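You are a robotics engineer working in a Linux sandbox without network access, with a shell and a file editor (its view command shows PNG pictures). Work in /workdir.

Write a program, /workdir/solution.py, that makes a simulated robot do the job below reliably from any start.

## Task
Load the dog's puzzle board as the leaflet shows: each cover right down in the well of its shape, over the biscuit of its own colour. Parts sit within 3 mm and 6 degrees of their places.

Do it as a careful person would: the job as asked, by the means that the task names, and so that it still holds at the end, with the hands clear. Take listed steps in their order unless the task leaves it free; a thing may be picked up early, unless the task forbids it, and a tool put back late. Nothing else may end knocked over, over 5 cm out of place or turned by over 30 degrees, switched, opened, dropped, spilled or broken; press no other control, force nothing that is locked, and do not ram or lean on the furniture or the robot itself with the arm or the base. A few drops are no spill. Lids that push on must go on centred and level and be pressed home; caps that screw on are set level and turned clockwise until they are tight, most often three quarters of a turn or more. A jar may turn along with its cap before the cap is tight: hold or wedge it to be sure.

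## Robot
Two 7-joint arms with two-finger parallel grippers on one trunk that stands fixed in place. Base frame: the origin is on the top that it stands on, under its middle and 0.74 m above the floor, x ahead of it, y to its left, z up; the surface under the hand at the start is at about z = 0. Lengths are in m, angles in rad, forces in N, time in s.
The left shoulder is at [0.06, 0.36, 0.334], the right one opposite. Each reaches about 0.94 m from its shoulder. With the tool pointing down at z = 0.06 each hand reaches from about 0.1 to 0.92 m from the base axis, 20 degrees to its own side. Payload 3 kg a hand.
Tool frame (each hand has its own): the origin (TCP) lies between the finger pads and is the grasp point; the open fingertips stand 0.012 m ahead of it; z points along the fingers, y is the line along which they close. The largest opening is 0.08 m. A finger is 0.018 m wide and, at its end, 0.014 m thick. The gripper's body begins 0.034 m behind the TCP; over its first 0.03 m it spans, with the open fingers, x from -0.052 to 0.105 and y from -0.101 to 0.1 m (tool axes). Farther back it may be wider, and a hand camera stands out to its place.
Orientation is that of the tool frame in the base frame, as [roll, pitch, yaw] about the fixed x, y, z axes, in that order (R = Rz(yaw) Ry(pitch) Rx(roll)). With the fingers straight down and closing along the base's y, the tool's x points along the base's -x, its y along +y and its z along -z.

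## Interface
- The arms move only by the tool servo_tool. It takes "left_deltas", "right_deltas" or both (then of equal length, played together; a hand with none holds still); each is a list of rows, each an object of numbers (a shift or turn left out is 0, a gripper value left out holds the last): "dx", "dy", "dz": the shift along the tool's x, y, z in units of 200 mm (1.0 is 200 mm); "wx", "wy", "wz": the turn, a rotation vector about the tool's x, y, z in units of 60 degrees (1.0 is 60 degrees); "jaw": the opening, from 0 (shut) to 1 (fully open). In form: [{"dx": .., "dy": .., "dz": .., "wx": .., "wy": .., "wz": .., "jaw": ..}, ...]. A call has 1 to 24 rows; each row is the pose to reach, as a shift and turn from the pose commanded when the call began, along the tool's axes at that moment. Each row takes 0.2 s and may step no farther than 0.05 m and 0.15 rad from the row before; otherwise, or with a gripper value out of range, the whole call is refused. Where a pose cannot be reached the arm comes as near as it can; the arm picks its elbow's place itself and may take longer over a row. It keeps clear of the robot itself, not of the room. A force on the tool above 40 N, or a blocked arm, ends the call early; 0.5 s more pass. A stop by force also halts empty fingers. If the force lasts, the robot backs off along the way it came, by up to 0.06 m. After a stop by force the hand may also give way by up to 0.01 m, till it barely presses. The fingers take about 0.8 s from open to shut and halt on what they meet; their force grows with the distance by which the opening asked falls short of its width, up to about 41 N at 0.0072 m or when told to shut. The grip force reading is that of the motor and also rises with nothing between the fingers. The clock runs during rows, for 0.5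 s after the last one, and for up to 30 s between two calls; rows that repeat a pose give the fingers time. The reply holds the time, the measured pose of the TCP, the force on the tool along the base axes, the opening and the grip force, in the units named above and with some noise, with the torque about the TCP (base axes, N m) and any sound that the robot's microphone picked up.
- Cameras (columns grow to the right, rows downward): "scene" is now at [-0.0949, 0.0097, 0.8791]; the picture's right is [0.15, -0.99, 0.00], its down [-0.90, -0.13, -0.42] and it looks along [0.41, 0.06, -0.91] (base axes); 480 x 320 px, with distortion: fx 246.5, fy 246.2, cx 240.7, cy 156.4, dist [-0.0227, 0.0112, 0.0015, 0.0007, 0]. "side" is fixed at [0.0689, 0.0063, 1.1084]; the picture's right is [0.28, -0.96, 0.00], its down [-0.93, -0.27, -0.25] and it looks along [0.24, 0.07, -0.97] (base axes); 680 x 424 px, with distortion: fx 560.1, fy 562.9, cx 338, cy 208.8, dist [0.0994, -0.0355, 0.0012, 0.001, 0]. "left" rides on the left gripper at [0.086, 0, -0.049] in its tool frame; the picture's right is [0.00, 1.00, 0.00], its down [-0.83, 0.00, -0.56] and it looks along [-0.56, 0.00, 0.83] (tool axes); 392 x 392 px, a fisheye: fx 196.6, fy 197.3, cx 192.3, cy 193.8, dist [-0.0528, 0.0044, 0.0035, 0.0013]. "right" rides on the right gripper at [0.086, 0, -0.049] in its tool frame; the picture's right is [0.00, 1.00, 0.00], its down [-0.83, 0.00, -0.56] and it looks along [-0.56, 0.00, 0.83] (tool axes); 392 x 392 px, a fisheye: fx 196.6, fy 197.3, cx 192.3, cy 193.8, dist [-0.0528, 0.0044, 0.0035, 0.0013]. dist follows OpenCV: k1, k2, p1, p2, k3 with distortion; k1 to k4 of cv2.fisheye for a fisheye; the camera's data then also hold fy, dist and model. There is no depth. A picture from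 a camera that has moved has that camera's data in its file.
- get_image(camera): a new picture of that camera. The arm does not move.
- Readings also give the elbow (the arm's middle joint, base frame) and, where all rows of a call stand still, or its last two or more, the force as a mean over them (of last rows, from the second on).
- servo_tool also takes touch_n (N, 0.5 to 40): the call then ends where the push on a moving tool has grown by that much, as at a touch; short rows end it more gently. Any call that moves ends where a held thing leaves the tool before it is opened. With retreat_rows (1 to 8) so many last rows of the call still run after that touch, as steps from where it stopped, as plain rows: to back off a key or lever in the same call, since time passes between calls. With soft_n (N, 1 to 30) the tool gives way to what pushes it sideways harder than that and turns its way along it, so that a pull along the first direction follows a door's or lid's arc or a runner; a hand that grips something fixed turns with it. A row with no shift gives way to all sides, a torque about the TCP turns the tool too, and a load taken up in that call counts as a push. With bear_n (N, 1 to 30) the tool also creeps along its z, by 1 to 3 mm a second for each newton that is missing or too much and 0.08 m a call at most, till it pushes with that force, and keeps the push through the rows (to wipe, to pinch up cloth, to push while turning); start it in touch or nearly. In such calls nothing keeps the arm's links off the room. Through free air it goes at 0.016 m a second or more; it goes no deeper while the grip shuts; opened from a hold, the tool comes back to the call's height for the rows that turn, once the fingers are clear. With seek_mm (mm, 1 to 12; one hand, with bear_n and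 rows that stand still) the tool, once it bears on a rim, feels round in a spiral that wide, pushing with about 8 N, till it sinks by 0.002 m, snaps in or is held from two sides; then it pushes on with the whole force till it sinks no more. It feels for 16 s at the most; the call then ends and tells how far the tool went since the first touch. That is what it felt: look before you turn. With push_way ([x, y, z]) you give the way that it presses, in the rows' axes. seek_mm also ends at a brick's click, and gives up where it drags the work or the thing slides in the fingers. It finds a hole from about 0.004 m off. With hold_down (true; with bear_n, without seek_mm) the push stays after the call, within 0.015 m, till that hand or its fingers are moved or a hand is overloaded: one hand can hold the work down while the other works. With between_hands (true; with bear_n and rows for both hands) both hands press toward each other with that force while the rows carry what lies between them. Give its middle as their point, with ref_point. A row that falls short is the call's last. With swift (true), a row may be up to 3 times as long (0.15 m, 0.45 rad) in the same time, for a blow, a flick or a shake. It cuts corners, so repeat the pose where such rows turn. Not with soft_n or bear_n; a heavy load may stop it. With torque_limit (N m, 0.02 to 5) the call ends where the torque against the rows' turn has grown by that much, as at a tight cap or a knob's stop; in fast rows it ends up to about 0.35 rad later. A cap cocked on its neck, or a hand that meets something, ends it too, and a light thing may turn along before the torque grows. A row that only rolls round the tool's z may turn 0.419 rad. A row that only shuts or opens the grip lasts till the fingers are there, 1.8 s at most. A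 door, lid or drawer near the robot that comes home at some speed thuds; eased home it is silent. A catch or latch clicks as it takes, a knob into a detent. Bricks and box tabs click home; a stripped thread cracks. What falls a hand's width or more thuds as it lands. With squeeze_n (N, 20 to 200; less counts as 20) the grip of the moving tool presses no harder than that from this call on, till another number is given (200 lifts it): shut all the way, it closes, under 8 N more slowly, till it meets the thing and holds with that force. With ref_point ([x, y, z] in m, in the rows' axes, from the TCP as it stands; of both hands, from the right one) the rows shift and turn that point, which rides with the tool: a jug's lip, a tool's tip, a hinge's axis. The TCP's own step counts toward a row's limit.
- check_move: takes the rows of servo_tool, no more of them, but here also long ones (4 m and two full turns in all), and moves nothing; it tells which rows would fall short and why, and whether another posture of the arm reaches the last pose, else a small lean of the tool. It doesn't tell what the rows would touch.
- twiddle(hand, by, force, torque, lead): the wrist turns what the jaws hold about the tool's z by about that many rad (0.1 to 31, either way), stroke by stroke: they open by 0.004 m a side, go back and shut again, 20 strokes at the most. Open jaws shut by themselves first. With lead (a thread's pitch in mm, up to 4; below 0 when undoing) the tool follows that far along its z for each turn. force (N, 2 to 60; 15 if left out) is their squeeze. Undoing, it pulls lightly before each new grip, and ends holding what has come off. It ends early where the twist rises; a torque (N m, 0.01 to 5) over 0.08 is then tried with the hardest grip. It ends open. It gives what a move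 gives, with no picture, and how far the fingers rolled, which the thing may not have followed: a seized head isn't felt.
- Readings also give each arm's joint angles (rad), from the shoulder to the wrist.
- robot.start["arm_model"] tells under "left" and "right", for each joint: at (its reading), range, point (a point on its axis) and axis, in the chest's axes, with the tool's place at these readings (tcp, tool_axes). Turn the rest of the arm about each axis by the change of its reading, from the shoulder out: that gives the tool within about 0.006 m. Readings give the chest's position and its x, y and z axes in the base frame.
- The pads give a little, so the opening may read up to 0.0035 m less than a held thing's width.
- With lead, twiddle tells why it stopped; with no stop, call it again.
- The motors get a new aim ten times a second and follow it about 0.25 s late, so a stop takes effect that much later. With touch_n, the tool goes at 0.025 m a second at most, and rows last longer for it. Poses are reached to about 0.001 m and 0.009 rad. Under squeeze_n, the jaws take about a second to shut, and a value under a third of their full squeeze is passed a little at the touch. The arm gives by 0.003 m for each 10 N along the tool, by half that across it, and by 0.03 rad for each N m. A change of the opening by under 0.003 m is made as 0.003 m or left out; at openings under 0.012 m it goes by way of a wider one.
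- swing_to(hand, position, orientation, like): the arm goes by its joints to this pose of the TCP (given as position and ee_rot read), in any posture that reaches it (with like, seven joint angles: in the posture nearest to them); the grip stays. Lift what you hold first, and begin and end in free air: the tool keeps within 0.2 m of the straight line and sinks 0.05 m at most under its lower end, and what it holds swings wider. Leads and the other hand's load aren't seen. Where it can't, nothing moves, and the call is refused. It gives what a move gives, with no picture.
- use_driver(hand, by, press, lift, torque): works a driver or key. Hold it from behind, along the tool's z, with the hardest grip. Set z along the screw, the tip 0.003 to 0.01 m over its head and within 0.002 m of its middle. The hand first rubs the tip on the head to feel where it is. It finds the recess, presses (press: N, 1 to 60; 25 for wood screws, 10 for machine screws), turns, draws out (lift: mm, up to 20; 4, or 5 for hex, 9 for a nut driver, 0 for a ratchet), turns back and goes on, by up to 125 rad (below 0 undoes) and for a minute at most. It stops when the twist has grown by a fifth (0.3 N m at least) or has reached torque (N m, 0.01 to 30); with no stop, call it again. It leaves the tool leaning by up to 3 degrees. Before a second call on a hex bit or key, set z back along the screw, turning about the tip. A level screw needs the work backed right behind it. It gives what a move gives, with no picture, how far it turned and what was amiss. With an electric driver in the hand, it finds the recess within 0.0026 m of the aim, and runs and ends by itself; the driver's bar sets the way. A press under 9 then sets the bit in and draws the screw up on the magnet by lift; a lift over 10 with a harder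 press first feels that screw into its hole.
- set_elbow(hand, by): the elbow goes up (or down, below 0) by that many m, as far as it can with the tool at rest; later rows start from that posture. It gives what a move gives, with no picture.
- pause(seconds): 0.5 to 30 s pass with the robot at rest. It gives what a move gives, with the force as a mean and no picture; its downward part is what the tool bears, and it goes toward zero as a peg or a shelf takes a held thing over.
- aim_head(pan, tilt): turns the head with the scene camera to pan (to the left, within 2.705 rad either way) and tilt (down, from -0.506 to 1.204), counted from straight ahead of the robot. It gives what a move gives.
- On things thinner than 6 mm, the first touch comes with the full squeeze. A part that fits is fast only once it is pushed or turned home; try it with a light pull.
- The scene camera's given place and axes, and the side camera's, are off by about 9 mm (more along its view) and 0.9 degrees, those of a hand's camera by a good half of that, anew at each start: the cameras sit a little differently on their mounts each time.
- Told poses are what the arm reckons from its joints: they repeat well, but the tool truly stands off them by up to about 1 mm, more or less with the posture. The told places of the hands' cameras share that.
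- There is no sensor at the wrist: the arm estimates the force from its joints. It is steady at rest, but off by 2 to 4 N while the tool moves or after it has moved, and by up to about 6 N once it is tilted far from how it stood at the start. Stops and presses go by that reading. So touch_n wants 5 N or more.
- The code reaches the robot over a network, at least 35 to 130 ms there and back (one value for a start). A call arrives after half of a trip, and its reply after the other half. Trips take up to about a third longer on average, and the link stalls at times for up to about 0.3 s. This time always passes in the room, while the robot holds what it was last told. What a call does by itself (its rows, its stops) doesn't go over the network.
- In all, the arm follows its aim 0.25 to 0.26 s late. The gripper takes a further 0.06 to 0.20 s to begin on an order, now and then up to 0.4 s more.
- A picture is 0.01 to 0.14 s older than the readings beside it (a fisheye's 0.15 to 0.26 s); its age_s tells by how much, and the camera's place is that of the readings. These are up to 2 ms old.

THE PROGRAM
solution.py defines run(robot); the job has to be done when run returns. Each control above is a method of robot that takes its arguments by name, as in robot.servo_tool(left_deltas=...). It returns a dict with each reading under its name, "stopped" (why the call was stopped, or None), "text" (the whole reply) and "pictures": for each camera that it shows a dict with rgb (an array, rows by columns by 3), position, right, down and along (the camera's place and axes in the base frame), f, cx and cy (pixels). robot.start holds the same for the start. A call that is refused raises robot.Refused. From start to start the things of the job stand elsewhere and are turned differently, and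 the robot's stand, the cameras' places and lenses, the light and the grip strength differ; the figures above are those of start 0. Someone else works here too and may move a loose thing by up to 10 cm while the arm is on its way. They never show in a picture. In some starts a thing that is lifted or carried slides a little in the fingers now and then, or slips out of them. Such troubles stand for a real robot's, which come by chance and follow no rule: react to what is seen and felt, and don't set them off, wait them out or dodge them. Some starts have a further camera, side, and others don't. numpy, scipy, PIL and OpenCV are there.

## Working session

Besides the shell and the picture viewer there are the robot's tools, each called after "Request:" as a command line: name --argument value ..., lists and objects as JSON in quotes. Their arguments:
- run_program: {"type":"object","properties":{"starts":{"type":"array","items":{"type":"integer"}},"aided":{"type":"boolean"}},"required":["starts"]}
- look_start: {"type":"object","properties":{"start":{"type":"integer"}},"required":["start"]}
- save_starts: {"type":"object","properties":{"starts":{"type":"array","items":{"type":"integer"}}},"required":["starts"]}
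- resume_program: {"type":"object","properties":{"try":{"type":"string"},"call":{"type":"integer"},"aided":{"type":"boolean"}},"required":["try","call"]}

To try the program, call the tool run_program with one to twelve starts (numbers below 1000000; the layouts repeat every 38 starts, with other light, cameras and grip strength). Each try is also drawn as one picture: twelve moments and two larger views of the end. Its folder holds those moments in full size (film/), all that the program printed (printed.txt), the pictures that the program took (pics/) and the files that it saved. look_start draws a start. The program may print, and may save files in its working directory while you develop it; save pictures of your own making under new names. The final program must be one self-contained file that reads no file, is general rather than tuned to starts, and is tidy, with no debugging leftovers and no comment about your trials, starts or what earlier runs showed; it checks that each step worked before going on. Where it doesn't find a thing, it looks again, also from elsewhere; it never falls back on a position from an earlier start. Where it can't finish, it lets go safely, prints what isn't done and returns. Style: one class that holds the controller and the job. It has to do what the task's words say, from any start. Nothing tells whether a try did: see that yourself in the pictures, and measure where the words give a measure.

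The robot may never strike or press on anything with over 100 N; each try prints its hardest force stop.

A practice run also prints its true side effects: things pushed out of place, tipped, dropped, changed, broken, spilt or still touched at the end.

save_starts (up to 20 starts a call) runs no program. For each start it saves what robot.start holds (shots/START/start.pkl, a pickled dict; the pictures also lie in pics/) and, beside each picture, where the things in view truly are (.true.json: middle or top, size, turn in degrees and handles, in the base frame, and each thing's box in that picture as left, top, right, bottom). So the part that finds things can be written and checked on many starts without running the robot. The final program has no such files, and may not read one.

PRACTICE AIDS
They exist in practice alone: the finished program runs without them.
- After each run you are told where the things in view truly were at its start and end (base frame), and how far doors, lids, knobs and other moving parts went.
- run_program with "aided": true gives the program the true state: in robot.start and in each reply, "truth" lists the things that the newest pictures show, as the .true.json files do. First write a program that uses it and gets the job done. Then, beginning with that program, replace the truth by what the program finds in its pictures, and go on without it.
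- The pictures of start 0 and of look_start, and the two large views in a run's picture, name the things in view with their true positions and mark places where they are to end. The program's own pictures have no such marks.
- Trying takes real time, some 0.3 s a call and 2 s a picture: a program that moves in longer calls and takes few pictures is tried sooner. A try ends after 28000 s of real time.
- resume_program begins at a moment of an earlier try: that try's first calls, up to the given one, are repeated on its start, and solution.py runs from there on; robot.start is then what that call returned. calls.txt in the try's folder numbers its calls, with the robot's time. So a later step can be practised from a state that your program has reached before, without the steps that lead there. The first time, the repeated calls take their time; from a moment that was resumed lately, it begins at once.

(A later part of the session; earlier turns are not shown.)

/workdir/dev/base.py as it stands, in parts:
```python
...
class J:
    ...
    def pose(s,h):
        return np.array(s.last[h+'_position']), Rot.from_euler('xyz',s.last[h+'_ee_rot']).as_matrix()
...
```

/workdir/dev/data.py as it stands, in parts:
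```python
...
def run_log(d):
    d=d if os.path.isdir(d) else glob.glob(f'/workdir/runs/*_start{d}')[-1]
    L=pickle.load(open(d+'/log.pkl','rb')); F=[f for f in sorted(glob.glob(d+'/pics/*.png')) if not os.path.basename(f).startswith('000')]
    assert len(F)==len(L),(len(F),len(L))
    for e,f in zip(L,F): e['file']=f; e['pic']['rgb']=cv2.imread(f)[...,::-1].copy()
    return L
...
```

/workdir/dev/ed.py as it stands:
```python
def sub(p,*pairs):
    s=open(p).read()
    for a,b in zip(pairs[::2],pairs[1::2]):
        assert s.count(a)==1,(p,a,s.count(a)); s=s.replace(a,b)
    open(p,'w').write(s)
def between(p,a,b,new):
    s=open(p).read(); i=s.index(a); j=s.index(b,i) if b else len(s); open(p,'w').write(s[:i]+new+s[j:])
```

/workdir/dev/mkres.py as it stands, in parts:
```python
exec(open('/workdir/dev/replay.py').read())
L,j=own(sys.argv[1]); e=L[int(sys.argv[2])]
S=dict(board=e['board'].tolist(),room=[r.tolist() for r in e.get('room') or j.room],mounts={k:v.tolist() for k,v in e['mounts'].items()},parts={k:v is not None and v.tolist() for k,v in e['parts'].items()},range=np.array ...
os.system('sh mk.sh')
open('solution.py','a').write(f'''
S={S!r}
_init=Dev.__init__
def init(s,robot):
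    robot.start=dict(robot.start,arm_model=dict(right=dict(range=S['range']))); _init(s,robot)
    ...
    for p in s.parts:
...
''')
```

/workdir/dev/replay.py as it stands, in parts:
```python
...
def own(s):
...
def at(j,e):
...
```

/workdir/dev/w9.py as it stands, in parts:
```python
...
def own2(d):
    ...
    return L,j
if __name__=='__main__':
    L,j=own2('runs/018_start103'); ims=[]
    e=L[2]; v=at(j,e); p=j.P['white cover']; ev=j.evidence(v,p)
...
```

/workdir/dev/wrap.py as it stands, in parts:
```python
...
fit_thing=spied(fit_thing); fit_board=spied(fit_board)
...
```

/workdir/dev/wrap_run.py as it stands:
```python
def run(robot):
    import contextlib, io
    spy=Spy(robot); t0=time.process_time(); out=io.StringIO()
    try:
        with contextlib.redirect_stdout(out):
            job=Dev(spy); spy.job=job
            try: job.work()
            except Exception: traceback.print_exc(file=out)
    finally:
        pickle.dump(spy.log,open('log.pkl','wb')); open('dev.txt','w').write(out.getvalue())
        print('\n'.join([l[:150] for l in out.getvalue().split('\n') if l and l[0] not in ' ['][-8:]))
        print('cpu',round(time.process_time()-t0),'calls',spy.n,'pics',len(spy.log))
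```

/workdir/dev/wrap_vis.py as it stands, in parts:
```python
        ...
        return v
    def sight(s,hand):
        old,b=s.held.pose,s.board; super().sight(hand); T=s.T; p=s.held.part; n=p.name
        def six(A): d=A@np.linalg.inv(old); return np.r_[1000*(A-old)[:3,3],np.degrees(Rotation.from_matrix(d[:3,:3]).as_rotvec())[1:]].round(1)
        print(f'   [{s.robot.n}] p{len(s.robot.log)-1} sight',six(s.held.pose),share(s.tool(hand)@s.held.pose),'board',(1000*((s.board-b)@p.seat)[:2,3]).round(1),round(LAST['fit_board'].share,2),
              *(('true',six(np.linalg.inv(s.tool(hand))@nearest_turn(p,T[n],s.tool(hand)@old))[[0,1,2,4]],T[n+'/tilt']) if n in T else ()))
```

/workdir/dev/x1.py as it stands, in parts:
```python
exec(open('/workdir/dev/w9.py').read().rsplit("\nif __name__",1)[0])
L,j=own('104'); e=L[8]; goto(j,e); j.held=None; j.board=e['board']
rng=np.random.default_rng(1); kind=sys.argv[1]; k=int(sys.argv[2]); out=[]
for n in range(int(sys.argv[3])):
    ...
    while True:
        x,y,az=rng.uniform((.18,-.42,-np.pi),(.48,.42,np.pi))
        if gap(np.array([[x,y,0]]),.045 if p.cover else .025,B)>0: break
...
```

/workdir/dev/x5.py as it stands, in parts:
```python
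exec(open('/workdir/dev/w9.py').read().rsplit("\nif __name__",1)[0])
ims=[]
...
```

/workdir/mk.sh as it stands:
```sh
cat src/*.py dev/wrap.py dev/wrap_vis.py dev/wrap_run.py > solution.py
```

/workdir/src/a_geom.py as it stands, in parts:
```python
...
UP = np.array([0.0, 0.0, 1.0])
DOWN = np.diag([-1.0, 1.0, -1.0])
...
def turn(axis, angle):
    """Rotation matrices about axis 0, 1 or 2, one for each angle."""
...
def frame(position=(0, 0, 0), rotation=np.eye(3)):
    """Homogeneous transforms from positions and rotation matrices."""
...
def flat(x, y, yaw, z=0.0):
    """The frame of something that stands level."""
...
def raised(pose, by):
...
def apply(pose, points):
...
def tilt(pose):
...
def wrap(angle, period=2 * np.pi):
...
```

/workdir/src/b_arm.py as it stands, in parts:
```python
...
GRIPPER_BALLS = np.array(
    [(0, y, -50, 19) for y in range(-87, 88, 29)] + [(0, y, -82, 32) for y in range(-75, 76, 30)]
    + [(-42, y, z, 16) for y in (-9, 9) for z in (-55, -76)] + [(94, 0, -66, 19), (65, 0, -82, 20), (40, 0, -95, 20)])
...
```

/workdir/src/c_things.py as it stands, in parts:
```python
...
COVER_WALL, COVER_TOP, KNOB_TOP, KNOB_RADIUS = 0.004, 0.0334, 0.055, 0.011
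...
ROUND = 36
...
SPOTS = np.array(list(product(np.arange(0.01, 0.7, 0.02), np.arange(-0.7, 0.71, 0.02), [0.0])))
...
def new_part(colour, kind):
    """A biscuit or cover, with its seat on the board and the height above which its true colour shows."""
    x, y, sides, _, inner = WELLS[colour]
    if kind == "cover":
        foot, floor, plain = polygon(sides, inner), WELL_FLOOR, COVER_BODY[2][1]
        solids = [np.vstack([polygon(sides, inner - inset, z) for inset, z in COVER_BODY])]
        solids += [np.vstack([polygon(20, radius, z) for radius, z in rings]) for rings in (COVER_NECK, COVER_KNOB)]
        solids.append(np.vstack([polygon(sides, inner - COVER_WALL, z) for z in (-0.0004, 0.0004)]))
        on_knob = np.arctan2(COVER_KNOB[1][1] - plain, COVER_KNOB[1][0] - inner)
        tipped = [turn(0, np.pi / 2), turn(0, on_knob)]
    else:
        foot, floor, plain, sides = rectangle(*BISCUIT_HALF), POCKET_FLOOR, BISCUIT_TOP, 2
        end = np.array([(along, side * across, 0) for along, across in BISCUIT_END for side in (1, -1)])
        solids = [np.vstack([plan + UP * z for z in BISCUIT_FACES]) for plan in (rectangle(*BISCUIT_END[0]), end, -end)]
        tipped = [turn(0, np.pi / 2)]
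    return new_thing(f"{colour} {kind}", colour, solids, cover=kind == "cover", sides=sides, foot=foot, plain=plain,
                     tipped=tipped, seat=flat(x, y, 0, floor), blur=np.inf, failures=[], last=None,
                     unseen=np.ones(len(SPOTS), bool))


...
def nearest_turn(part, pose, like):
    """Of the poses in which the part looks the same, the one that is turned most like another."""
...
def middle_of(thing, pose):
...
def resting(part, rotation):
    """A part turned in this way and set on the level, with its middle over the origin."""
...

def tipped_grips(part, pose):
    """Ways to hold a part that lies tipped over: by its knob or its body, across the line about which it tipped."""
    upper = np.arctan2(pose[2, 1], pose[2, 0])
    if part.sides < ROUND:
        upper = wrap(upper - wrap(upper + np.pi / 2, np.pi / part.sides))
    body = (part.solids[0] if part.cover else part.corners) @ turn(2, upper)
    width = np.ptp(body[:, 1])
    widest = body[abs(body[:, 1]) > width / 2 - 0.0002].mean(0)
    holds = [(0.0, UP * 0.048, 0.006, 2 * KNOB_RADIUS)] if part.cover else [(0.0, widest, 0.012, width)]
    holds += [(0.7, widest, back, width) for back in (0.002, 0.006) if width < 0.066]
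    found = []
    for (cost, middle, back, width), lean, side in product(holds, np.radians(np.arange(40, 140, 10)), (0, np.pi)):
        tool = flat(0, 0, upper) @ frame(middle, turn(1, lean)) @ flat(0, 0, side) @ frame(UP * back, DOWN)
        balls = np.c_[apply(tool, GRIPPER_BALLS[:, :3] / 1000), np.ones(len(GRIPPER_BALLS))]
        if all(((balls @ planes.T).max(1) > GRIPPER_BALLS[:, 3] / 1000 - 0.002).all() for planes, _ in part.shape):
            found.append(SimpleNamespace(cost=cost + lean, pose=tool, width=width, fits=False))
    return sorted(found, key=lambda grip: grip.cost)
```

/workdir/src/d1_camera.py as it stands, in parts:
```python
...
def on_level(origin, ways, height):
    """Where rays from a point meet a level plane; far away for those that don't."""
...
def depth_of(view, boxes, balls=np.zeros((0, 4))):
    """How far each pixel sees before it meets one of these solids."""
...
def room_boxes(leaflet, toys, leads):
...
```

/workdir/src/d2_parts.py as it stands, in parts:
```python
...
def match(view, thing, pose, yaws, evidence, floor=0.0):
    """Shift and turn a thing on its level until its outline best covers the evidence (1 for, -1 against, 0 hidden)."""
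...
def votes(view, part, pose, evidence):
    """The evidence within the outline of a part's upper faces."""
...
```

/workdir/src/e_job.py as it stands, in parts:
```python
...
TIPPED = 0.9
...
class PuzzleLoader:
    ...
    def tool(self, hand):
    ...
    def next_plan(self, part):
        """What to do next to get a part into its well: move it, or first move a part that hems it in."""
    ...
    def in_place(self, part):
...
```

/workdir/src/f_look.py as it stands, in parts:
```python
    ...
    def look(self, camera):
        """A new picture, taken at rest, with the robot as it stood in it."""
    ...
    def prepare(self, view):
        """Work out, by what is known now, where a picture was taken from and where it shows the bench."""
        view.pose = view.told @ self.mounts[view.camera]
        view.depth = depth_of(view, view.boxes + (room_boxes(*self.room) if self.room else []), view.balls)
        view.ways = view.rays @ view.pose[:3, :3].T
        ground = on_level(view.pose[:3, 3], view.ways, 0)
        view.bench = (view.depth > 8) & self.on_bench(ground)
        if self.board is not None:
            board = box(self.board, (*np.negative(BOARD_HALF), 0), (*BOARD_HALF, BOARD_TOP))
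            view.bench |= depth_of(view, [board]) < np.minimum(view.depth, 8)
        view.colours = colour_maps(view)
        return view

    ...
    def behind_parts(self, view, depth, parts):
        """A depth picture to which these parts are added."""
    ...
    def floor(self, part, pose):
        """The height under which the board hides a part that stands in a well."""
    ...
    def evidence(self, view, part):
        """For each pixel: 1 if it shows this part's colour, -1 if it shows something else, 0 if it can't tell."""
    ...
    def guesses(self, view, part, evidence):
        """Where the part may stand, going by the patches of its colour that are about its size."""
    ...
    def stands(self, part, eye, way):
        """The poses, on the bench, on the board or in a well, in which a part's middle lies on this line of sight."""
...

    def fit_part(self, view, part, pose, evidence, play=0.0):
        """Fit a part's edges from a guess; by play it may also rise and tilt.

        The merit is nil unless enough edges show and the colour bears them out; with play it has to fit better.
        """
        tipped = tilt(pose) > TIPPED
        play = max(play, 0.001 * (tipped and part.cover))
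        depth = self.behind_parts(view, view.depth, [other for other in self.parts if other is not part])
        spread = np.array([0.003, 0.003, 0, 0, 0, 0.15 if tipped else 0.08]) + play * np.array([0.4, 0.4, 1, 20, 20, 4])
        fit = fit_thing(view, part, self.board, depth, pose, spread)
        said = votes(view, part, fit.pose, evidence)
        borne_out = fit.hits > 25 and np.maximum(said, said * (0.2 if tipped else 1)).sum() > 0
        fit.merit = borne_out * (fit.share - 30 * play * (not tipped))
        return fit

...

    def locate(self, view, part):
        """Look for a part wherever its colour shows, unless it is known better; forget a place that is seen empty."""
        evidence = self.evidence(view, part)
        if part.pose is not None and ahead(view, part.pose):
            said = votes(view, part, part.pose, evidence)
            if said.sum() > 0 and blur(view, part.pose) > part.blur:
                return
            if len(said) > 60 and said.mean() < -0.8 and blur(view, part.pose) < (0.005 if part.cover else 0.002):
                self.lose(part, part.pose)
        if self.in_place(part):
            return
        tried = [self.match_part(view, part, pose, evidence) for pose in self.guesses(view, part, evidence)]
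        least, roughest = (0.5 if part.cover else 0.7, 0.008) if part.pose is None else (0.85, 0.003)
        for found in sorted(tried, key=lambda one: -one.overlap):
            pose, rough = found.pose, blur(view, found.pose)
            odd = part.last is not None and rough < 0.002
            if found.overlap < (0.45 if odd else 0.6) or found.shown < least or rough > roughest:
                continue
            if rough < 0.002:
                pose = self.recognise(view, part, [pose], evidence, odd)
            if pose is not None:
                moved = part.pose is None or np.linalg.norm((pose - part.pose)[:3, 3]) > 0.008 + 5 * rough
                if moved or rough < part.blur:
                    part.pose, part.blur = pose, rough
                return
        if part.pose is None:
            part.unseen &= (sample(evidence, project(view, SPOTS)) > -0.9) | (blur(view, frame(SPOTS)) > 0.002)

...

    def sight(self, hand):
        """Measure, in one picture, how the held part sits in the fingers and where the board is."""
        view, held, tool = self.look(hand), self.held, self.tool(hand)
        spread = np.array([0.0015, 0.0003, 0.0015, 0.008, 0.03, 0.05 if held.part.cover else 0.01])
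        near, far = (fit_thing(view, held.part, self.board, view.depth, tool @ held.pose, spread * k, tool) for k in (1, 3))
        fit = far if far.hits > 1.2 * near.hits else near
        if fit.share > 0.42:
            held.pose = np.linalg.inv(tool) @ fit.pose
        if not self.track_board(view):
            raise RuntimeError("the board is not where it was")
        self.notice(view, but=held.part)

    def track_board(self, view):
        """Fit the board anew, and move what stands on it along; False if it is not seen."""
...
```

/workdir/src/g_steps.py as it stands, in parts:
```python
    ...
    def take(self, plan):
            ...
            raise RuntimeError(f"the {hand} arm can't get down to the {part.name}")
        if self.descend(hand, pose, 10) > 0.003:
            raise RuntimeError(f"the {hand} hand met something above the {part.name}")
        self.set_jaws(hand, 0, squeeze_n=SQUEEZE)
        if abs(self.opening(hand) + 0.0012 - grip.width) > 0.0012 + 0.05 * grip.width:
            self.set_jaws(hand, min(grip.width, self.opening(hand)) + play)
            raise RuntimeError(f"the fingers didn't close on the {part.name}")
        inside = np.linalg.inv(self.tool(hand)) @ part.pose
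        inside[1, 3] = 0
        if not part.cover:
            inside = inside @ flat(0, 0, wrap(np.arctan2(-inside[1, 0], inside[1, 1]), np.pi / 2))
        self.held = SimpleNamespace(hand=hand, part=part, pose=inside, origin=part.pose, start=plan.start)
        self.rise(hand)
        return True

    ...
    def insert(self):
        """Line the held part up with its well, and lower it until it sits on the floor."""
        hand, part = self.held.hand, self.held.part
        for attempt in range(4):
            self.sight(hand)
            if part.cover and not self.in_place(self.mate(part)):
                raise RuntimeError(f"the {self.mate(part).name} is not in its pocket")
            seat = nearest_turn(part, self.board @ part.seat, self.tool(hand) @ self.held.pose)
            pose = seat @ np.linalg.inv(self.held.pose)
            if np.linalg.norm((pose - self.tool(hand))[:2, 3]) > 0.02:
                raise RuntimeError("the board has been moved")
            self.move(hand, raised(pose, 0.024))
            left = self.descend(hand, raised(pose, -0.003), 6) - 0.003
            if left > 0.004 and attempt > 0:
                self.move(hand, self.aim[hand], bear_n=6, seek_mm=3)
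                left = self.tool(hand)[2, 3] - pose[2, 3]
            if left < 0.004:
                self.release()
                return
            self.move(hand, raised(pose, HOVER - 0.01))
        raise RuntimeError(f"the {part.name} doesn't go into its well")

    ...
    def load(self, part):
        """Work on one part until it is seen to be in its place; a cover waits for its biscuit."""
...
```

View /workdir/v/a.png

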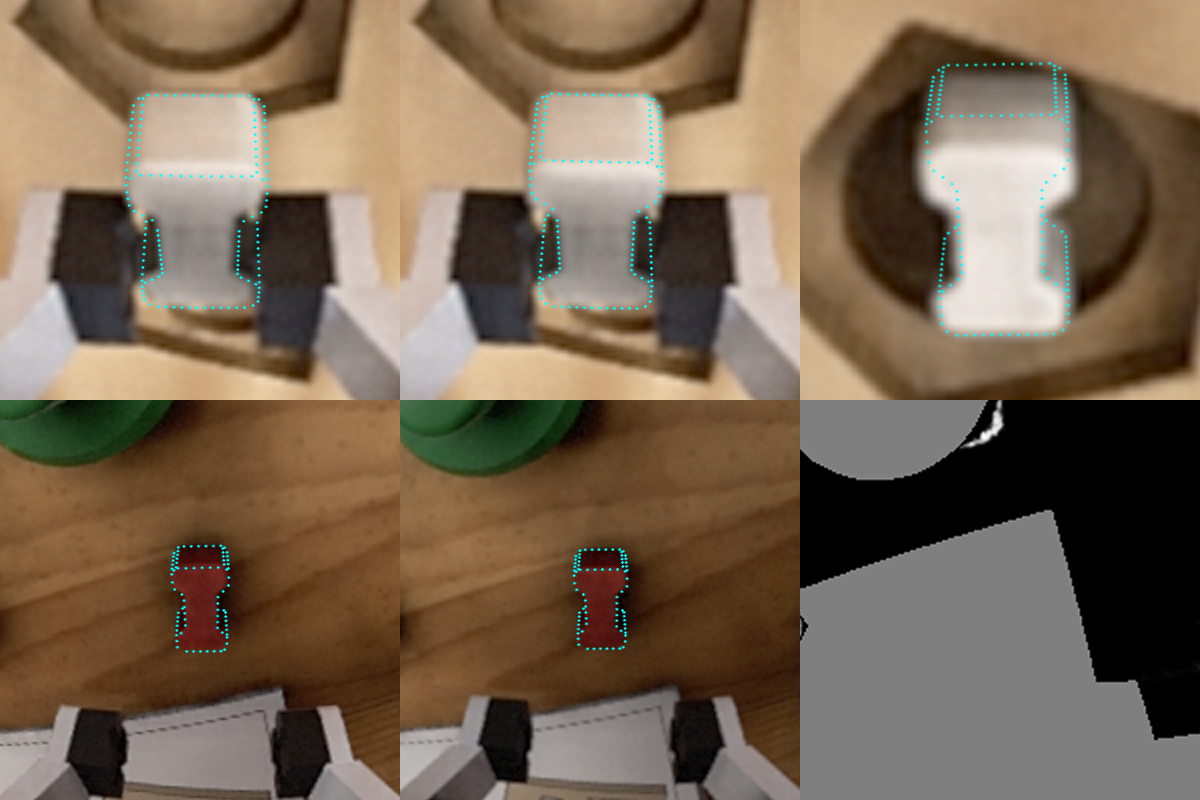

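```bash
cd /workdir; export OMP_NUM_THREADS=1; python - <<'E'
exec(open('dev/ed.py').read())
sub('src/f_look.py','''        view.depth = depth_of(view, view.boxes + (room_boxes(*self.room) if self.room else []), view.balls)
        view.ways = view.rays @ view.pose[:3, :3].T
        ground = on_level(view.pose[:3, 3], view.ways, 0)
''','''        view.ways = view.rays @ view.pose[:3, :3].T
        ground = on_level(view.pose[:3, 3], view.ways, 0)
        view.depth = depth_of(view, view.boxes + (room_boxes(*self.room) if self.room else []), view.balls)
        view.depth[view.depth > np.linalg.norm(ground - view.pose[:3, 3], axis=-1)] = 9
''')
E
cat > dev/x6.py <<'E'
exec(open('/workdir/dev/w9.py').read().rsplit("\nif __name__",1)[0])
def logs(pats=('017*','020*','021*','022*','023*','024*','025*')):
    for d in sorted(sum([glob.glob('/workdir/runs/'+p) for p in pats],[])):
        L,j=own(d) if '/017' in d else own2(d)
        yield d[-12:].replace('_start','.').strip('/'),L,j
if __name__=='__main__':
    R=[]
    for d,L,j in logs():
        for i,e in enumerate(L):
            if 'sight' in e['tag'][:4] and e['held'] and e['held'][0] in e['T'] and e['T'][e['held'][0]+'/tilt']<90:
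                v=at(j,e); p=j.held.part; tool=j.tool(e['cam']); old=j.held.pose
                T=np.linalg.inv(tool)@nearest_turn(p,e['T'][p.name],tool@old)
                base=np.array([0.0015,0.0003,0.0015,0.008,0.03,0.05 if p.cover else 0.01]); r=[]
                for k in((1,1,1,1,1,1),(3,3,3,3,3,3),(1,1,3,1,2,2),(.6,1,3,1,1,2),(.6,1,1,1,.5,1)):
                    f=fit_thing(v,p,j.board,v.depth,tool@old,base*k,tool); P=np.linalg.inv(tool)@f.pose
                    r.append((int(f.hits),f.share,1000*(P-T)[:3,3],np.degrees(Rotation.from_matrix((P@np.linalg.inv(old))[:3,:3]).as_rotvec())))
                R.append((d,i,p.name,1000*(old-T)[:3,3],e['T'][p.name+'/tilt'],r))
    pickle.dump(R,open('/tmp/x6.pkl','wb'))
E
cat > dev/x7.py <<'E'
exec(open('/workdir/dev/x6.py').read().rsplit("\nif __name__",1)[0])
R=[]
for d,L,j in logs():
    for i,e in enumerate(L[:-1]):
        n=e['focus']
        if 'inspect' in e['tag'][:4] and 'put' in e['tag'] and n in e['T'] and j.P[n] and e['T'][n][2,3]>.004:
            v=at(j,e); j.held=None; j.board=L[i+1]['board']; p=j.P[n]; ev=j.evidence(v,p); G=L[i+1]['parts'][n]
            if G is None: continue
            up=j.fit_part(v,p,G,ev); r=[]
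            for play in(.003,.006):
                f=j.fit_part(v,p,raised(G,play/2),ev,play); r.append((round(float(f.share-up.share),2),round(np.degrees(tilt(f.pose))),round(1000*float(apply(f.pose,p.foot)[:,2].min()-G[2,3]),1),round(1000*float(f.pose[2,3]-G[2,3]),1)))
            R.append((r[1],r[0],round(float(up.share),2),n,d,i,e['T'][n+'/tilt']))
print(len(R))
for r in sorted([r for r in R if r[0][1]>=5 or r[0][3]>2.5])[-12:]: print(*r)
print('lowest upright',sorted((r[2],r[3]) for r in R)[:8])
E
(python dev/x6.py & python dev/x7.py; wait)
python - <<'E'
import pickle,numpy as np
np.set_printoptions(precision=1,suppress=True,linewidth=170)
R=pickle.load(open('/tmp/x6.pkl','rb'))
for kind in('biscuit','cover'):
    X=[r for r in R if kind in r[2]]; P=np.array([r[3] for r in X]); print(kind,len(X),'prior rms',np.sqrt((P**2).mean(0)),'max',abs(P).max(0),'slides',(P[:,2]<-2).sum())
    for k in range(5):
        E=np.array([r[5][k][2] for r in X]); A=np.array([r[5][k][3] for r in X]); print('  ',k,'mean',E.mean(0),'rms',np.sqrt((E**2).mean(0)),'max',abs(E).max(0),'rot max',abs(A).max(0))
for r in R:
    if r[3][2]<-2 or r[4]>1: print(r[:3],r[3],r[4],*[(x[0],x[2]) for x in r[5][:4]])
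E
```

```text
0
lowest upright []
biscuit 59 prior rms [0.9 0.4 0.8] max [1.8 1.  2.7] slides 3
   0 mean [-1.  -0.1 -0. ] rms [1.3 0.6 0.7] max [2.7 1.3 1.8] rot max [0.4 4.  0.6]
   1 mean [-1.8 -0.2  0.2] rms [2.2 0.7 1.7] max [5.5 1.7 8.2] rot max [1.8 9.  1.8]
   2 mean [-1.3 -0.1 -0.2] rms [1.7 0.6 1.8] max [4.4 1.3 8.1] rot max [0.3 6.9 1.6]
   3 mean [-0.9 -0.1 -0.3] rms [1.3 0.6 1.7] max [2.4 1.3 8.7] rot max [0.3 2.9 1.4]
   4 mean [-0.7 -0.1 -0.2] rms [1.1 0.6 0.8] max [2.7 1.3 3.4] rot max [0.3 1.9 0.7]
cover 71 prior rms [0.8 0.4 1.3] max [1.9 0.9 5.9] slides 7
   0 mean [-0.3  0.1 -0.4] rms [0.9 0.5 0.8] max [2.  1.6 2.1] rot max [0.6 1.7 3.3]
   1 mean [-0.3  0.1 -0.4] rms [0.9 0.5 0.8] max [2.  1.5 1.8] rot max [0.6 1.8 3.8]
   2 mean [-0.4  0.1 -0.4] rms [0.9 0.5 0.8] max [2.  1.6 2.3] rot max [0.6 1.8 3.8]
   3 mean [-0.4  0.1 -0.4] rms [0.9 0.5 0.8] max [2.  1.6 2. ] rot max [0.6 1.7 4.3]
   4 mean [-0.3  0.1 -0.4] rms [0.9 0.5 0.7] max [2.  1.6 2. ] rot max [0.6 1.6 3.3]
('017.101', 48, 'yellow cover') [ 0.8 -0.2 -3.3] 0 (388, array([ 0.4,  0.3, -1. ])) (385, array([ 0.4,  0.3, -0.9])) (388, array([ 0.4,  0.3, -0.9])) (386, array([ 0.4,  0.3, -0.9]))
('017.102', 14, 'red biscuit') [ 1.7 -0.6 -2.7] 3 (67, array([ 2. , -0.9, -1.4])) (82, array([-2.3, -1.7, -2. ])) (72, array([ 1.6, -0.5, -4.9])) (65, array([ 1.1, -1.1, -0.6]))
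('017.103', 69, 'yellow cover') [-0.1  0.4 -3.8] 0 (341, array([ 0.2,  1. , -0.4])) (341, array([ 0.2,  0.9, -0.5])) (342, array([ 0.1,  1. , -0.3])) (338, array([ 0. ,  1. , -0.1]))
('017.104', 22, 'white biscuit') [ 0.3 -0.   0. ] 2 (76, array([-0.6, -0.4, -0.3])) (84, array([-3.2, -0.5,  1.7])) (82, array([-0.5, -0.4, -0.6])) (70, array([-0.1, -0.3, -0.8]))
('021.106', 22, 'white biscuit') [-0.2 -0.6 -2.6] 0 (81, array([-0.1, -1.3, -0.5])) (79, array([-0.7, -1.4, -0.1])) (79, array([-0.6, -1.2, -0.1])) (77, array([-0.7, -1.3, -0. ]))
('021.106', 36, 'green cover') [ 0.1  0.2 -3.9] 0 (228, array([-0.2,  0.7,  0.5])) (223, array([-0.4,  0.8,  0.9])) (223, array([-0.4,  0.8,  0.9])) (228, array([-0.4,  0.8,  0.9]))
('021.106', 44, 'yellow cover') [ 0.2 -0.3 -3.4] 0 (405, array([ 1.3,  0.1, -1.1])) (407, array([ 1.2,  0.1, -0.9])) (407, array([ 1.2,  0.1, -0.9])) (404, array([ 1.2,  0.1, -0.9]))
('021.107', 31, 'yellow biscuit') [ 0.2  0.3 -2.6] 0 (79, array([ 2. ,  0.5, -1.7])) (76, array([1.2, 0.4, 3.9])) (87, array([-3.6,  0.6,  2.2])) (82, array([-2.2,  0.6,  1.4]))
('021.62', 54, 'white biscuit') [0.4 0.  0.1] 2 (81, array([-0.8, -0.4, -0.2])) (83, array([-1. , -0.3, -0.1])) (83, array([-0.9, -0.3, -0.2])) (79, array([-0.5, -0.2, -0.5]))
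('021.62', 62, 'black cover') [ 1.  -0.2 -5.9] 2 (265, array([ 2. ,  0.8, -1.7])) (266, array([ 2. ,  0.8, -1.6])) (266, array([ 2. ,  0.8, -1.6])) (268, array([ 2. ,  0.8, -1.6]))
('021.65', 34, 'green cover') [-1.5 -0.4 -2.1] 0 (243, array([-1.2,  0.2,  0.6])) (226, array([-1.3,  0. ,  0.9])) (235, array([-1.3,  0.2,  0.9])) (242, array([-1.3,  0.2,  0.8]))
('021.65', 37, 'white cover') [ 0.  -0.6 -4.8] 0 (235, array([ 0.5, -0.6, -1.3])) (239, array([ 0.5, -0.6, -1.2])) (238, array([ 0.5, -0.6, -1.3])) (236, array([ 0.5, -0.6, -1.2]))
```

```bash
cd /workdir; export OMP_NUM_THREADS=1; sed -i "s/'put' in e\['tag'\]/'sight' in L[i-1]['tag']/" dev/x7.py
sed -i "s/for k in((1,1,1,1,1,1).*/for k in((.33,1,1,1,.5,1),(.2,1,1,1,.33,1),(.33,1,.7,1,.5,1),(1.3,1,2,1,1.3,1.6),(.4,1,1.3,1,.7,1)):/" dev/x6.py
(python dev/x6.py & python dev/x7.py; wait)
python - <<'E'
import pickle,numpy as np
np.set_printoptions(precision=1,suppress=True,linewidth=170)
R=pickle.load(open('/tmp/x6.pkl','rb'))
for kind,K in(('biscuit',(0,1,2,4)),('cover',(3,))):
    X=[r for r in R if kind in r[2]]
    for k in K:
        E=np.array([r[5][k][2] for r in X]); A=np.array([r[5][k][3] for r in X]); print(kind,k,'mean',E.mean(0),'rms',np.sqrt((E**2).mean(0)),'max',abs(E).max(0),'rot max',abs(A).max(0),'min share',round(min(r[5][k][1] for r in X),2))
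E
```

```text
115
(0.0, 2, 2.3, 3.1) (-0.0, 2, 1.3, 1.9) 0.77 black biscuit 021.106 9 0
(0.01, 2, 3.6, 4.0) (0.02, 1, 2.8, 3.1) 0.69 white biscuit 017.103 24 0
(0.01, 5, -3.1, -1.5) (-0.01, 2, -0.6, 0.1) 0.72 white biscuit 017.102 23 0
(0.02, 1, 2.2, 2.8) (0.09, 0, 2.1, 2.2) 0.73 white cover 021.106 40 0
(0.06, 5, -3.4, -1.9) (0.06, 4, -2.5, -1.2) 0.78 black biscuit 017.104 9 0
(0.13, 0, 2.4, 2.7) (0.13, 1, 2.3, 2.6) 0.69 white cover 021.65 38 0
(0.15, 12, 0.8, 4.7) (0.15, 11, -0.9, 2.6) 0.64 white biscuit 021.65 22 14
lowest upright [(0.64, 'white biscuit'), (0.64, 'white cover'), (0.65, 'black biscuit'), (0.66, 'black biscuit'), (0.67, 'green biscuit'), (0.69, 'white biscuit'), (0.69, 'white cover'), (0.7, 'black biscuit')]
biscuit 0 mean [-0.6 -0.1 -0.3] rms [0.9 0.6 0.7] max [1.9 1.3 2.1] rot max [0.3 1.8 0.7] min share 0.51
biscuit 1 mean [-0.4 -0.1 -0.3] rms [0.9 0.6 0.8] max [1.7 1.4 2.1] rot max [0.3 1.1 0.7] min share 0.5
biscuit 2 mean [-0.6 -0.1 -0.3] rms [0.9 0.6 0.7] max [1.9 1.3 1.9] rot max [0.4 1.7 0.7] min share 0.53
biscuit 4 mean [-0.7 -0.1 -0.2] rms [1.1 0.6 0.8] max [2.1 1.3 2.2] rot max [0.3 2.5 0.6] min share 0.53
cover 3 mean [-0.4  0.1 -0.4] rms [0.9 0.5 0.8] max [2.  1.6 2.1] rot max [0.6 1.7 4.2] min share 0.71
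```

```bash
cd /workdir; export OMP_NUM_THREADS=1; python - <<'E'
exec(open('dev/ed.py').read())
between('src/c_things.py','def tipped_grips',None,'''def tipped_grips(part, pose):
    """Ways to hold a part that lies tipped over: by its knob, across its body, or from its top to its foot."""
    upper, found = np.arctan2(pose[2, 1], pose[2, 0]), []
    if part.sides < ROUND:
        upper -= wrap(upper + np.pi / 2, np.pi / part.sides)

    def add(cost, roll, middle, back, width, leans=np.radians(np.arange(40, 140, 10)), spin=0.0):
        for lean, side in product(leans, (spin, spin + np.pi)):
            tool = flat(0, 0, upper + roll) @ frame(middle, turn(1, lean)) @ flat(0, 0, side) @ frame(UP * back, DOWN)
            balls = np.c_[apply(tool, GRIPPER_BALLS[:, :3] / 1000), np.ones(len(GRIPPER_BALLS))]
            if all(((balls @ planes.T).max(1) > GRIPPER_BALLS[:, 3] / 1000 - 0.002).all() for planes, _ in part.shape):
                found.append(SimpleNamespace(cost=cost + lean + 3 * abs(roll), pose=tool, width=width, fits=False))

    for roll in np.radians([0, 18, -18, 30, -30]):
        body = (part.solids[0] if part.cover else part.corners) @ turn(2, upper + roll)
        height, width = body[:, 2].max(), np.ptp(body[:, 1])
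        add(1.5, roll, (0.7 * body[:, 0].max(), 0, height / 2), 0, height, [np.pi / 2], np.pi / 2)
        one, other = (body[side * body[:, 1] > (side * body[:, 1]).max() - 0.0003].mean(0) for side in (1, -1))
        if part.cover:
            add(0, roll, UP * 0.048, 0.006, 2 * KNOB_RADIUS)
        if width < 0.066 and abs(one[0] - other[0]) < 0.003:
            for cost, back in ((0.7, 0.002), (0.7, 0.006)) if part.cover else ((0, 0.012), (0.7, 0.006)):
                add(cost, roll, (one + other) / 2, back, width)
    return sorted(found, key=lambda grip: grip.cost)


''')
between('src/f_look.py','    def fit_part','    def locate','''    def fit_part(self, view, part, pose, evidence, askew=False):
        """Fit a part's edges from a guess; its merit is nil unless enough of them show and its colour bears it out."""
        tipped = tilt(pose) > TIPPED
        play = 0.006 if askew else 0.001 * (tipped and part.cover)
        spread = np.array([0.003, 0.003, 0, 0, 0, 0.15 if tipped else 0.08]) + play * np.array([0.4, 0.4, 1, 20, 20, 4])
        depth = self.behind_parts(view, view.depth, [other for other in self.parts if other is not part])
        fit = fit_thing(view, part, self.board, depth, pose, spread)
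        said = votes(view, part, fit.pose, evidence)
        borne_out = fit.hits > 25 and np.maximum(said, said * (0.2 if tipped else 1)).sum() > 0
        fit.merit = borne_out * (fit.share - 0.06 * askew)
        return fit

    def match_part(self, view, part, pose, evidence, yaws=None):
        yaws = np.arange(0, 2 * np.pi / part.sides, 0.25) if yaws is None else yaws
        return match(view, part, pose, yaws, evidence, self.floor(part, pose))

    def other_guesses(self, view, part, pose, evidence):
        """The ways in which a part that shows about here may stand or lie."""
        eye, standing, lying = view.pose[:3, 3], [], []
        for stand in self.stands(part, eye, middle_of(part, pose) - eye):
            standing.append(self.match_part(view, part, stand, evidence))
            for rotation, yaw in product(part.tipped, np.arange(8 if part.cover else 4) * np.pi / 4):
                guess = stand @ flat(0, 0, yaw) @ resting(part, rotation)
                lying.append(self.match_part(view, part, guess, evidence, (-0.26, 0, 0.26)))
        return [found.pose for found in standing + sorted(lying, key=lambda one: -one.overlap)[:6]]

    def recognise(self, view, part, guesses, evidence, odd):
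        """The exact pose of a part that is thought to be near these poses, or None; odd, it need not be level."""
        fits = [self.fit_part(view, part, pose, evidence) for pose in guesses]
        troubled = not self.in_place(part) and (part.last is not None or len(part.failures) > 1)
        if odd and (troubled or max(fit.merit for fit in fits) < 0.6):
            others = self.other_guesses(view, part, guesses[-1], evidence)
            fits += [self.fit_part(view, part, pose, evidence) for pose in others]
        for level in [fit.pose for fit in fits if odd and fit.merit and tilt(fit.pose) < 0.01]:
            askew = self.fit_part(view, part, raised(level, 0.003), evidence, True)
            sinks = min(level[2, 3], part.seat[2, 3]) - apply(askew.pose, part.foot)[:, 2].min()
            if tilt(askew.pose) > 0.12 and sinks < 0.002:
                fits.append(askew)
        best = max(fits, key=lambda fit: fit.merit + 0.03 * (fit is fits[0]))
        return best.pose if best.merit > 0.42 else None

''')
between('src/f_look.py','    def sight','        if not self.track_board(view):\n            raise','''    def sight(self, hand, doubt):
        """Measure, in one picture, how the held part sits in the fingers and where the board is."""
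        view, held, tool = self.look(hand), self.held, self.tool(hand)
        fit = fit_thing(view, held.part, self.board, view.depth, tool @ held.pose, doubt * held.part.slide, tool)
        if fit.share > 0.42:
            held.pose = np.linalg.inv(tool) @ fit.pose
''')
sub('src/c_things.py','''        tipped = [turn(0, np.pi / 2), turn(0, on_knob)]
''','''        tipped = [turn(0, np.pi / 2), turn(0, on_knob)]
        slide = 0.002, 0.0003, 0.003, 0.008, 0.04, 0.08
''','''        tipped = [turn(0, np.pi / 2)]
''','''        tipped = [turn(0, np.pi / 2)]
        slide = 0.0005, 0.0003, 0.0012, 0.008, 0.015, 0.01
''','''                     tipped=tipped, seat=flat(x, y, 0, floor), blur=np.inf, failures=[], last=None,
                     unseen=np.ones(len(SPOTS), bool))''','''                     tipped=tipped, slide=np.array(slide), seat=flat(x, y, 0, floor), blur=np.inf, failures=[],
                     last=None, unseen=np.ones(len(SPOTS), bool))''',
'''    """A biscuit or cover, with its seat on the board and the height above which its true colour shows."""''',
'''    """A biscuit or cover.

    It has its seat on the board, the height above which its plain colour shows, the turns in which it can lie
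    tipped over, and the shifts and turns by which it is likely to slide in the fingers.
    """''')
sub('src/g_steps.py','            self.sight(hand)\n','            self.sight(hand, 1 + attempt)\n','if left > 0.004 and attempt > 0:','if left > slack and attempt > 0:','            if left < 0.004:\n','            if left < slack:\n',
'''        hand, part = self.held.hand, self.held.part
        for attempt''','''        hand, part = self.held.hand, self.held.part
        slack = 0.0035 if part.cover else 0.0025
        for attempt''',
'''        inside[1, 3] = 0
        if not part.cover:
''','''        inside[1, 3] -= (inside @ grip.pose)[1, 3]
        if not part.cover and tilt(planned) < TIPPED:
''')
sub('dev/wrap_vis.py','def sight(s,hand):\n        old,b=s.held.pose,s.board; super().sight(hand);','def sight(s,hand,k):\n        old,b=s.held.pose,s.board; super().sight(hand,k);')
sub('dev/x1.py','rng.uniform((.18,-.42,-np.pi),(.48,.42,np.pi))','rng.uniform((.16,-.55,-np.pi),(.45,.4,np.pi))','default_rng(1)','default_rng(int(sys.argv[4]))',"own('104')","own('runs/017_start104')")
E
cat > dev/x8.py <<'E'
exec(open('/workdir/dev/x6.py').read().rsplit("\nif __name__",1)[0])
L,j=own2('runs/021_start103'); e=L[39]; at(j,e); j.held=None; p=j.P['white cover']; t0=time.time()
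pl=j.next_plan(p); print(pl and (pl.hand,pl.cost,pl.grip.cost,pl.grip.width,np.degrees(tilt(pl.target)),np.degrees(np.pi-tilt(pl.source@pl.grip.pose))),time.time()-t0)
E
python dev/x8.py; (python dev/x1.py cover 1 16 2 > /tmp/a.txt &  python dev/x1.py biscuit 0 20 2 > /tmp/b.txt; wait); cat /tmp/a.txt; grep -v "True.*rest [1-3]\?. " /tmp/b.txt
```

```text
('right', np.float64(10.144630059166763), np.float64(3.0707963267948966), np.float64(0.0334), np.float64(119.97698996944085), np.float64(30.035059191320816)) 64.50207018852234
-174 red    0.37  0.37 True right c9.3 lean 100 w22 rest 32 9s
-130 green  0.25 -0.50 True right c6.9 lean 80 w22 rest 32 8s
-53 black  0.21 -0.38 True right c5.3 lean 70 w22 rest 20 7s
-52 red    0.28  0.38 False right c5.0 lean 15 w22 rest 0 13s
-29 yellow 0.20 -0.14 True left c11.9 lean 90 w33 rest 119 15s
-17 green  0.19 -0.51 True right c5.7 lean 80 w22 rest 32 9s
-14 yellow 0.32  0.36 True right c9.1 lean 90 w33 rest 119 19s
28 black  0.25 -0.54 True right c6.5 lean 80 w22 rest 32 7s
42 black  0.35  0.31 True right c8.3 lean 120 w22 rest 122 23s
91 green  0.24 -0.45 True left c9.8 lean 90 w57 rest 32 17s
123 yellow 0.25  0.22 NONE 17s
126 black  0.17  0.24 True right c8.9 lean 130 w62 rest 122 26s
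129 black  0.30  0.11 True right c7.8 lean 90 w62 rest 32 4s
145 green  0.42 -0.32 True left c9.8 lean 100 w56 rest 124 69s
158 red    0.33  0.14 True right c6.5 lean 100 w22 rest 32 3s
159 white  0.32  0.13 True right c8.5 lean 90 w60 rest 32 7s
none 1 of 16
-138 yellow 0.17 -0.18 True left c6.9 lean 90 w35 rest 90 14s
-53 red    0.21 -0.38 False left c3.2 lean 15 w18 rest 0 2s
-22 black  0.44 -0.33 False left c1.0 lean 0 w22 rest 0 18s
27 red    0.29  0.21 True right c7.2 lean 120 w35 rest 90 11s
104 white  0.22 -0.45 True right c11.2 lean 130 w35 rest 90 22s
130 green  0.16  0.24 True right c7.7 lean 120 w35 rest 90 9s
158 red    0.33  0.14 True left c7.1 lean 120 w35 rest 90 11s
163 yellow 0.19 -0.45 True right c11.5 lean 130 w35 rest 90 25s
none 0 of 20
```

```bash
cd /workdir; export OMP_NUM_THREADS=1; sed -n 305,312p runs/021_start103/calls.txt | tr '\n' ';'; python dev/mkres.py runs/021_start103 37
```

```text
305 351.3 s servo_tool;306 352.6 s servo_tool;307 354.4 s swing_to;308 356.1 s swing_to;309 357.1 s pause;310 357.2 s get_image;311 358.6 s servo_tool;312 360.3 s swing_to;
```

Request:
resume_program --try "021_start103" --call 309 --aided true

```text
start 103: the program ran to its end; ended at 556 s after 119 calls; force stops 0; side effects: none; picture: runs/022_start103/film.png
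truly, at the start (base frame, m): puzzle board middle [0.385, -0.005, 0.013], turned -88.0 degrees; bone biscuit middle [0.2, -0.231, 0.008], turned -79.0 degrees; round cover middle [0.42, 0.202, 0.028], turned -88.0 degrees; bone biscuit middle [0.176, 0.088, 0.008], turned 68.0 degrees; square cover middle [0.355, -0.271, 0.028], turned -52.0 degrees; bone biscuit middle [0.166, -0.314, 0.008], turned -51.0 degrees; six-sided cover middle [0.402, 0.299, 0.028], turned -93.0 degrees; bone biscuit middle [0.234, -0.117, 0.008], turned 157.0 degrees; three-sided cover middle [0.39, -0.445, 0.028], turned 144.0 degrees; bone biscuit middle [0.249, 0.223, 0.008], turned -27.0 degrees; five-sided cover middle [0.407, 0.463, 0.028], turned 64.0 degrees; dog toys carton middle [0.615, 0.45, 0.045], turned -93.0 degrees; leaflet middle [0.619, 0.007, 0.133], turned -90.0 degrees; dog leads carton middle [0.62, -0.44, 0.045], turned -88.0 degrees
truly, at the end (base frame, m): puzzle board middle [0.384, -0.005, 0.013], turned -88.0 degrees; bone biscuit middle [0.43, 0.099, 0.016], turned -88.0 degrees; round cover middle [0.431, 0.098, 0.044], turned 176.0 degrees; bone biscuit middle [0.435, -0.004, 0.016], turned 91.0 degrees; square cover middle [0.434, -0.004, 0.044], turned 2.0 degrees; bone biscuit middle [0.437, -0.105, 0.016], turned 90.0 degrees; six-sided cover middle [0.437, -0.106, 0.044], turned 152.0 degrees; bone biscuit middle [0.32, 0.053, 0.016], turned -88.0 degrees; three-sided cover middle [0.314, 0.042, 0.044], turned 151.0 degrees; bone biscuit middle [0.334, -0.068, 0.016], turned -89.0 degrees; five-sided cover middle [0.337, -0.067, 0.044], turned -88.0 degrees
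Trouble: it found no way there; nothing moved
The board is loaded.
cpu 83 calls 119 pics 14
```

```bash
cd /workdir; cut -c1-200 runs/022_start103/dev.txt | head -24; sh mk.sh
```

```text
   [4] SEARCH white cover 1 pics [0.433 0.439 0.038] [ 0.433  0.409 -0.015]
[4] t=361 white cover right final=False cost 10.2 lean -0 w33 sh23
   [11] p1 inspect ODD est tilt 121 true 122 [0.433 0.412 0.025] centre err [-0.1  1.1  1.1] share 0.77 upright 0.28
   [20] down: left 2.0 [0.8, 1.3, 4.0] opening 0.0314
   [24] p2 inspect ODD est tilt 122 true 122 [0.285 0.445 0.025] centre err [-0.2  0.2  1.9] share 0.74 upright 0.32
[24] t=418 white cover left final=False cost 5.5 lean -70 w22 sh6
   [30] p3 inspect ODD est tilt 122 true 122 [0.285 0.445 0.025] centre err [0.7 0.5 0.7] share 0.88 upright 0.27
   [36] REFUSED swing_to it found no way there; nothing moved {'position': [0.35, 0.38, 0.11], 'like': [0.11, 0.18, 0.07, 2.57, -0.46, 1.22, -3.35]}
Trouble: it found no way there; nothing moved
   [38] down: left 1.9 [1.7, -1.2, -0.4] opening 0.0207
[43] t=455 white cover left final=False cost 5.4 lean -70 w22 sh6
   [47] p5 inspect ODD est tilt 121 true 122 [0.283 0.447 0.025] centre err [-0.1  0.7 -0.4] share 0.9 upright 0.28
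   [55] down: left 2.1 [1.3, 0.5, -1.6] opening 0.0207
   [59] p6 inspect share 0.86 err [ 1.4  1.  -0.  -1.2] tilt 0
[59] t=488 white cover left final=True cost 2.5 lean 15 w22 sh1
   [63] p7 inspect share 0.78 err [-0.5  0.3  0.  -1.3] tilt 0
   [80] p8 sight [ 0.1 -0.3 -0.5  0.3 -0.1] 0.89 board [-0.5 -2.3] 1.0 true [-0.6 -0.1  0.7 -0.5] 0
   [82] down: left 3.6 [1.3, -0.7, -0.4] opening 0.0207
   [86] p9 inspect SEAT est [-0.1  0.1  0.   0. ] ok=True true [-0.3 -0.3  0.   0. ] share 0.71 err [-1.2 -0.3  0.  -0.9] tilt 0
[86] t=517 yellow cover right final=True cost 1.7 lean 0 w22 sh0
   [92] p10 inspect share 0.83 err [-0.1  0.2  0.  -0.4] tilt 0
   [109] p11 sight [-0.6  0.9 -0.4 -0.5 -0.4] 0.89 board [-0.9  1.5] 1.0 true [-0.1 -0.5 -0.3 -0.5] 0
   [111] down: left 3.3 [0.3, 1.3, 2.1] opening 0.0207
   [115] p12 inspect SEAT est [ 0.4 -0.3  0.  -0.5] ok=True true [ 0.1  0.1  0.  -1. ] share 0.82 err [-0.   0.6  0.  -0.4] tilt 0
```

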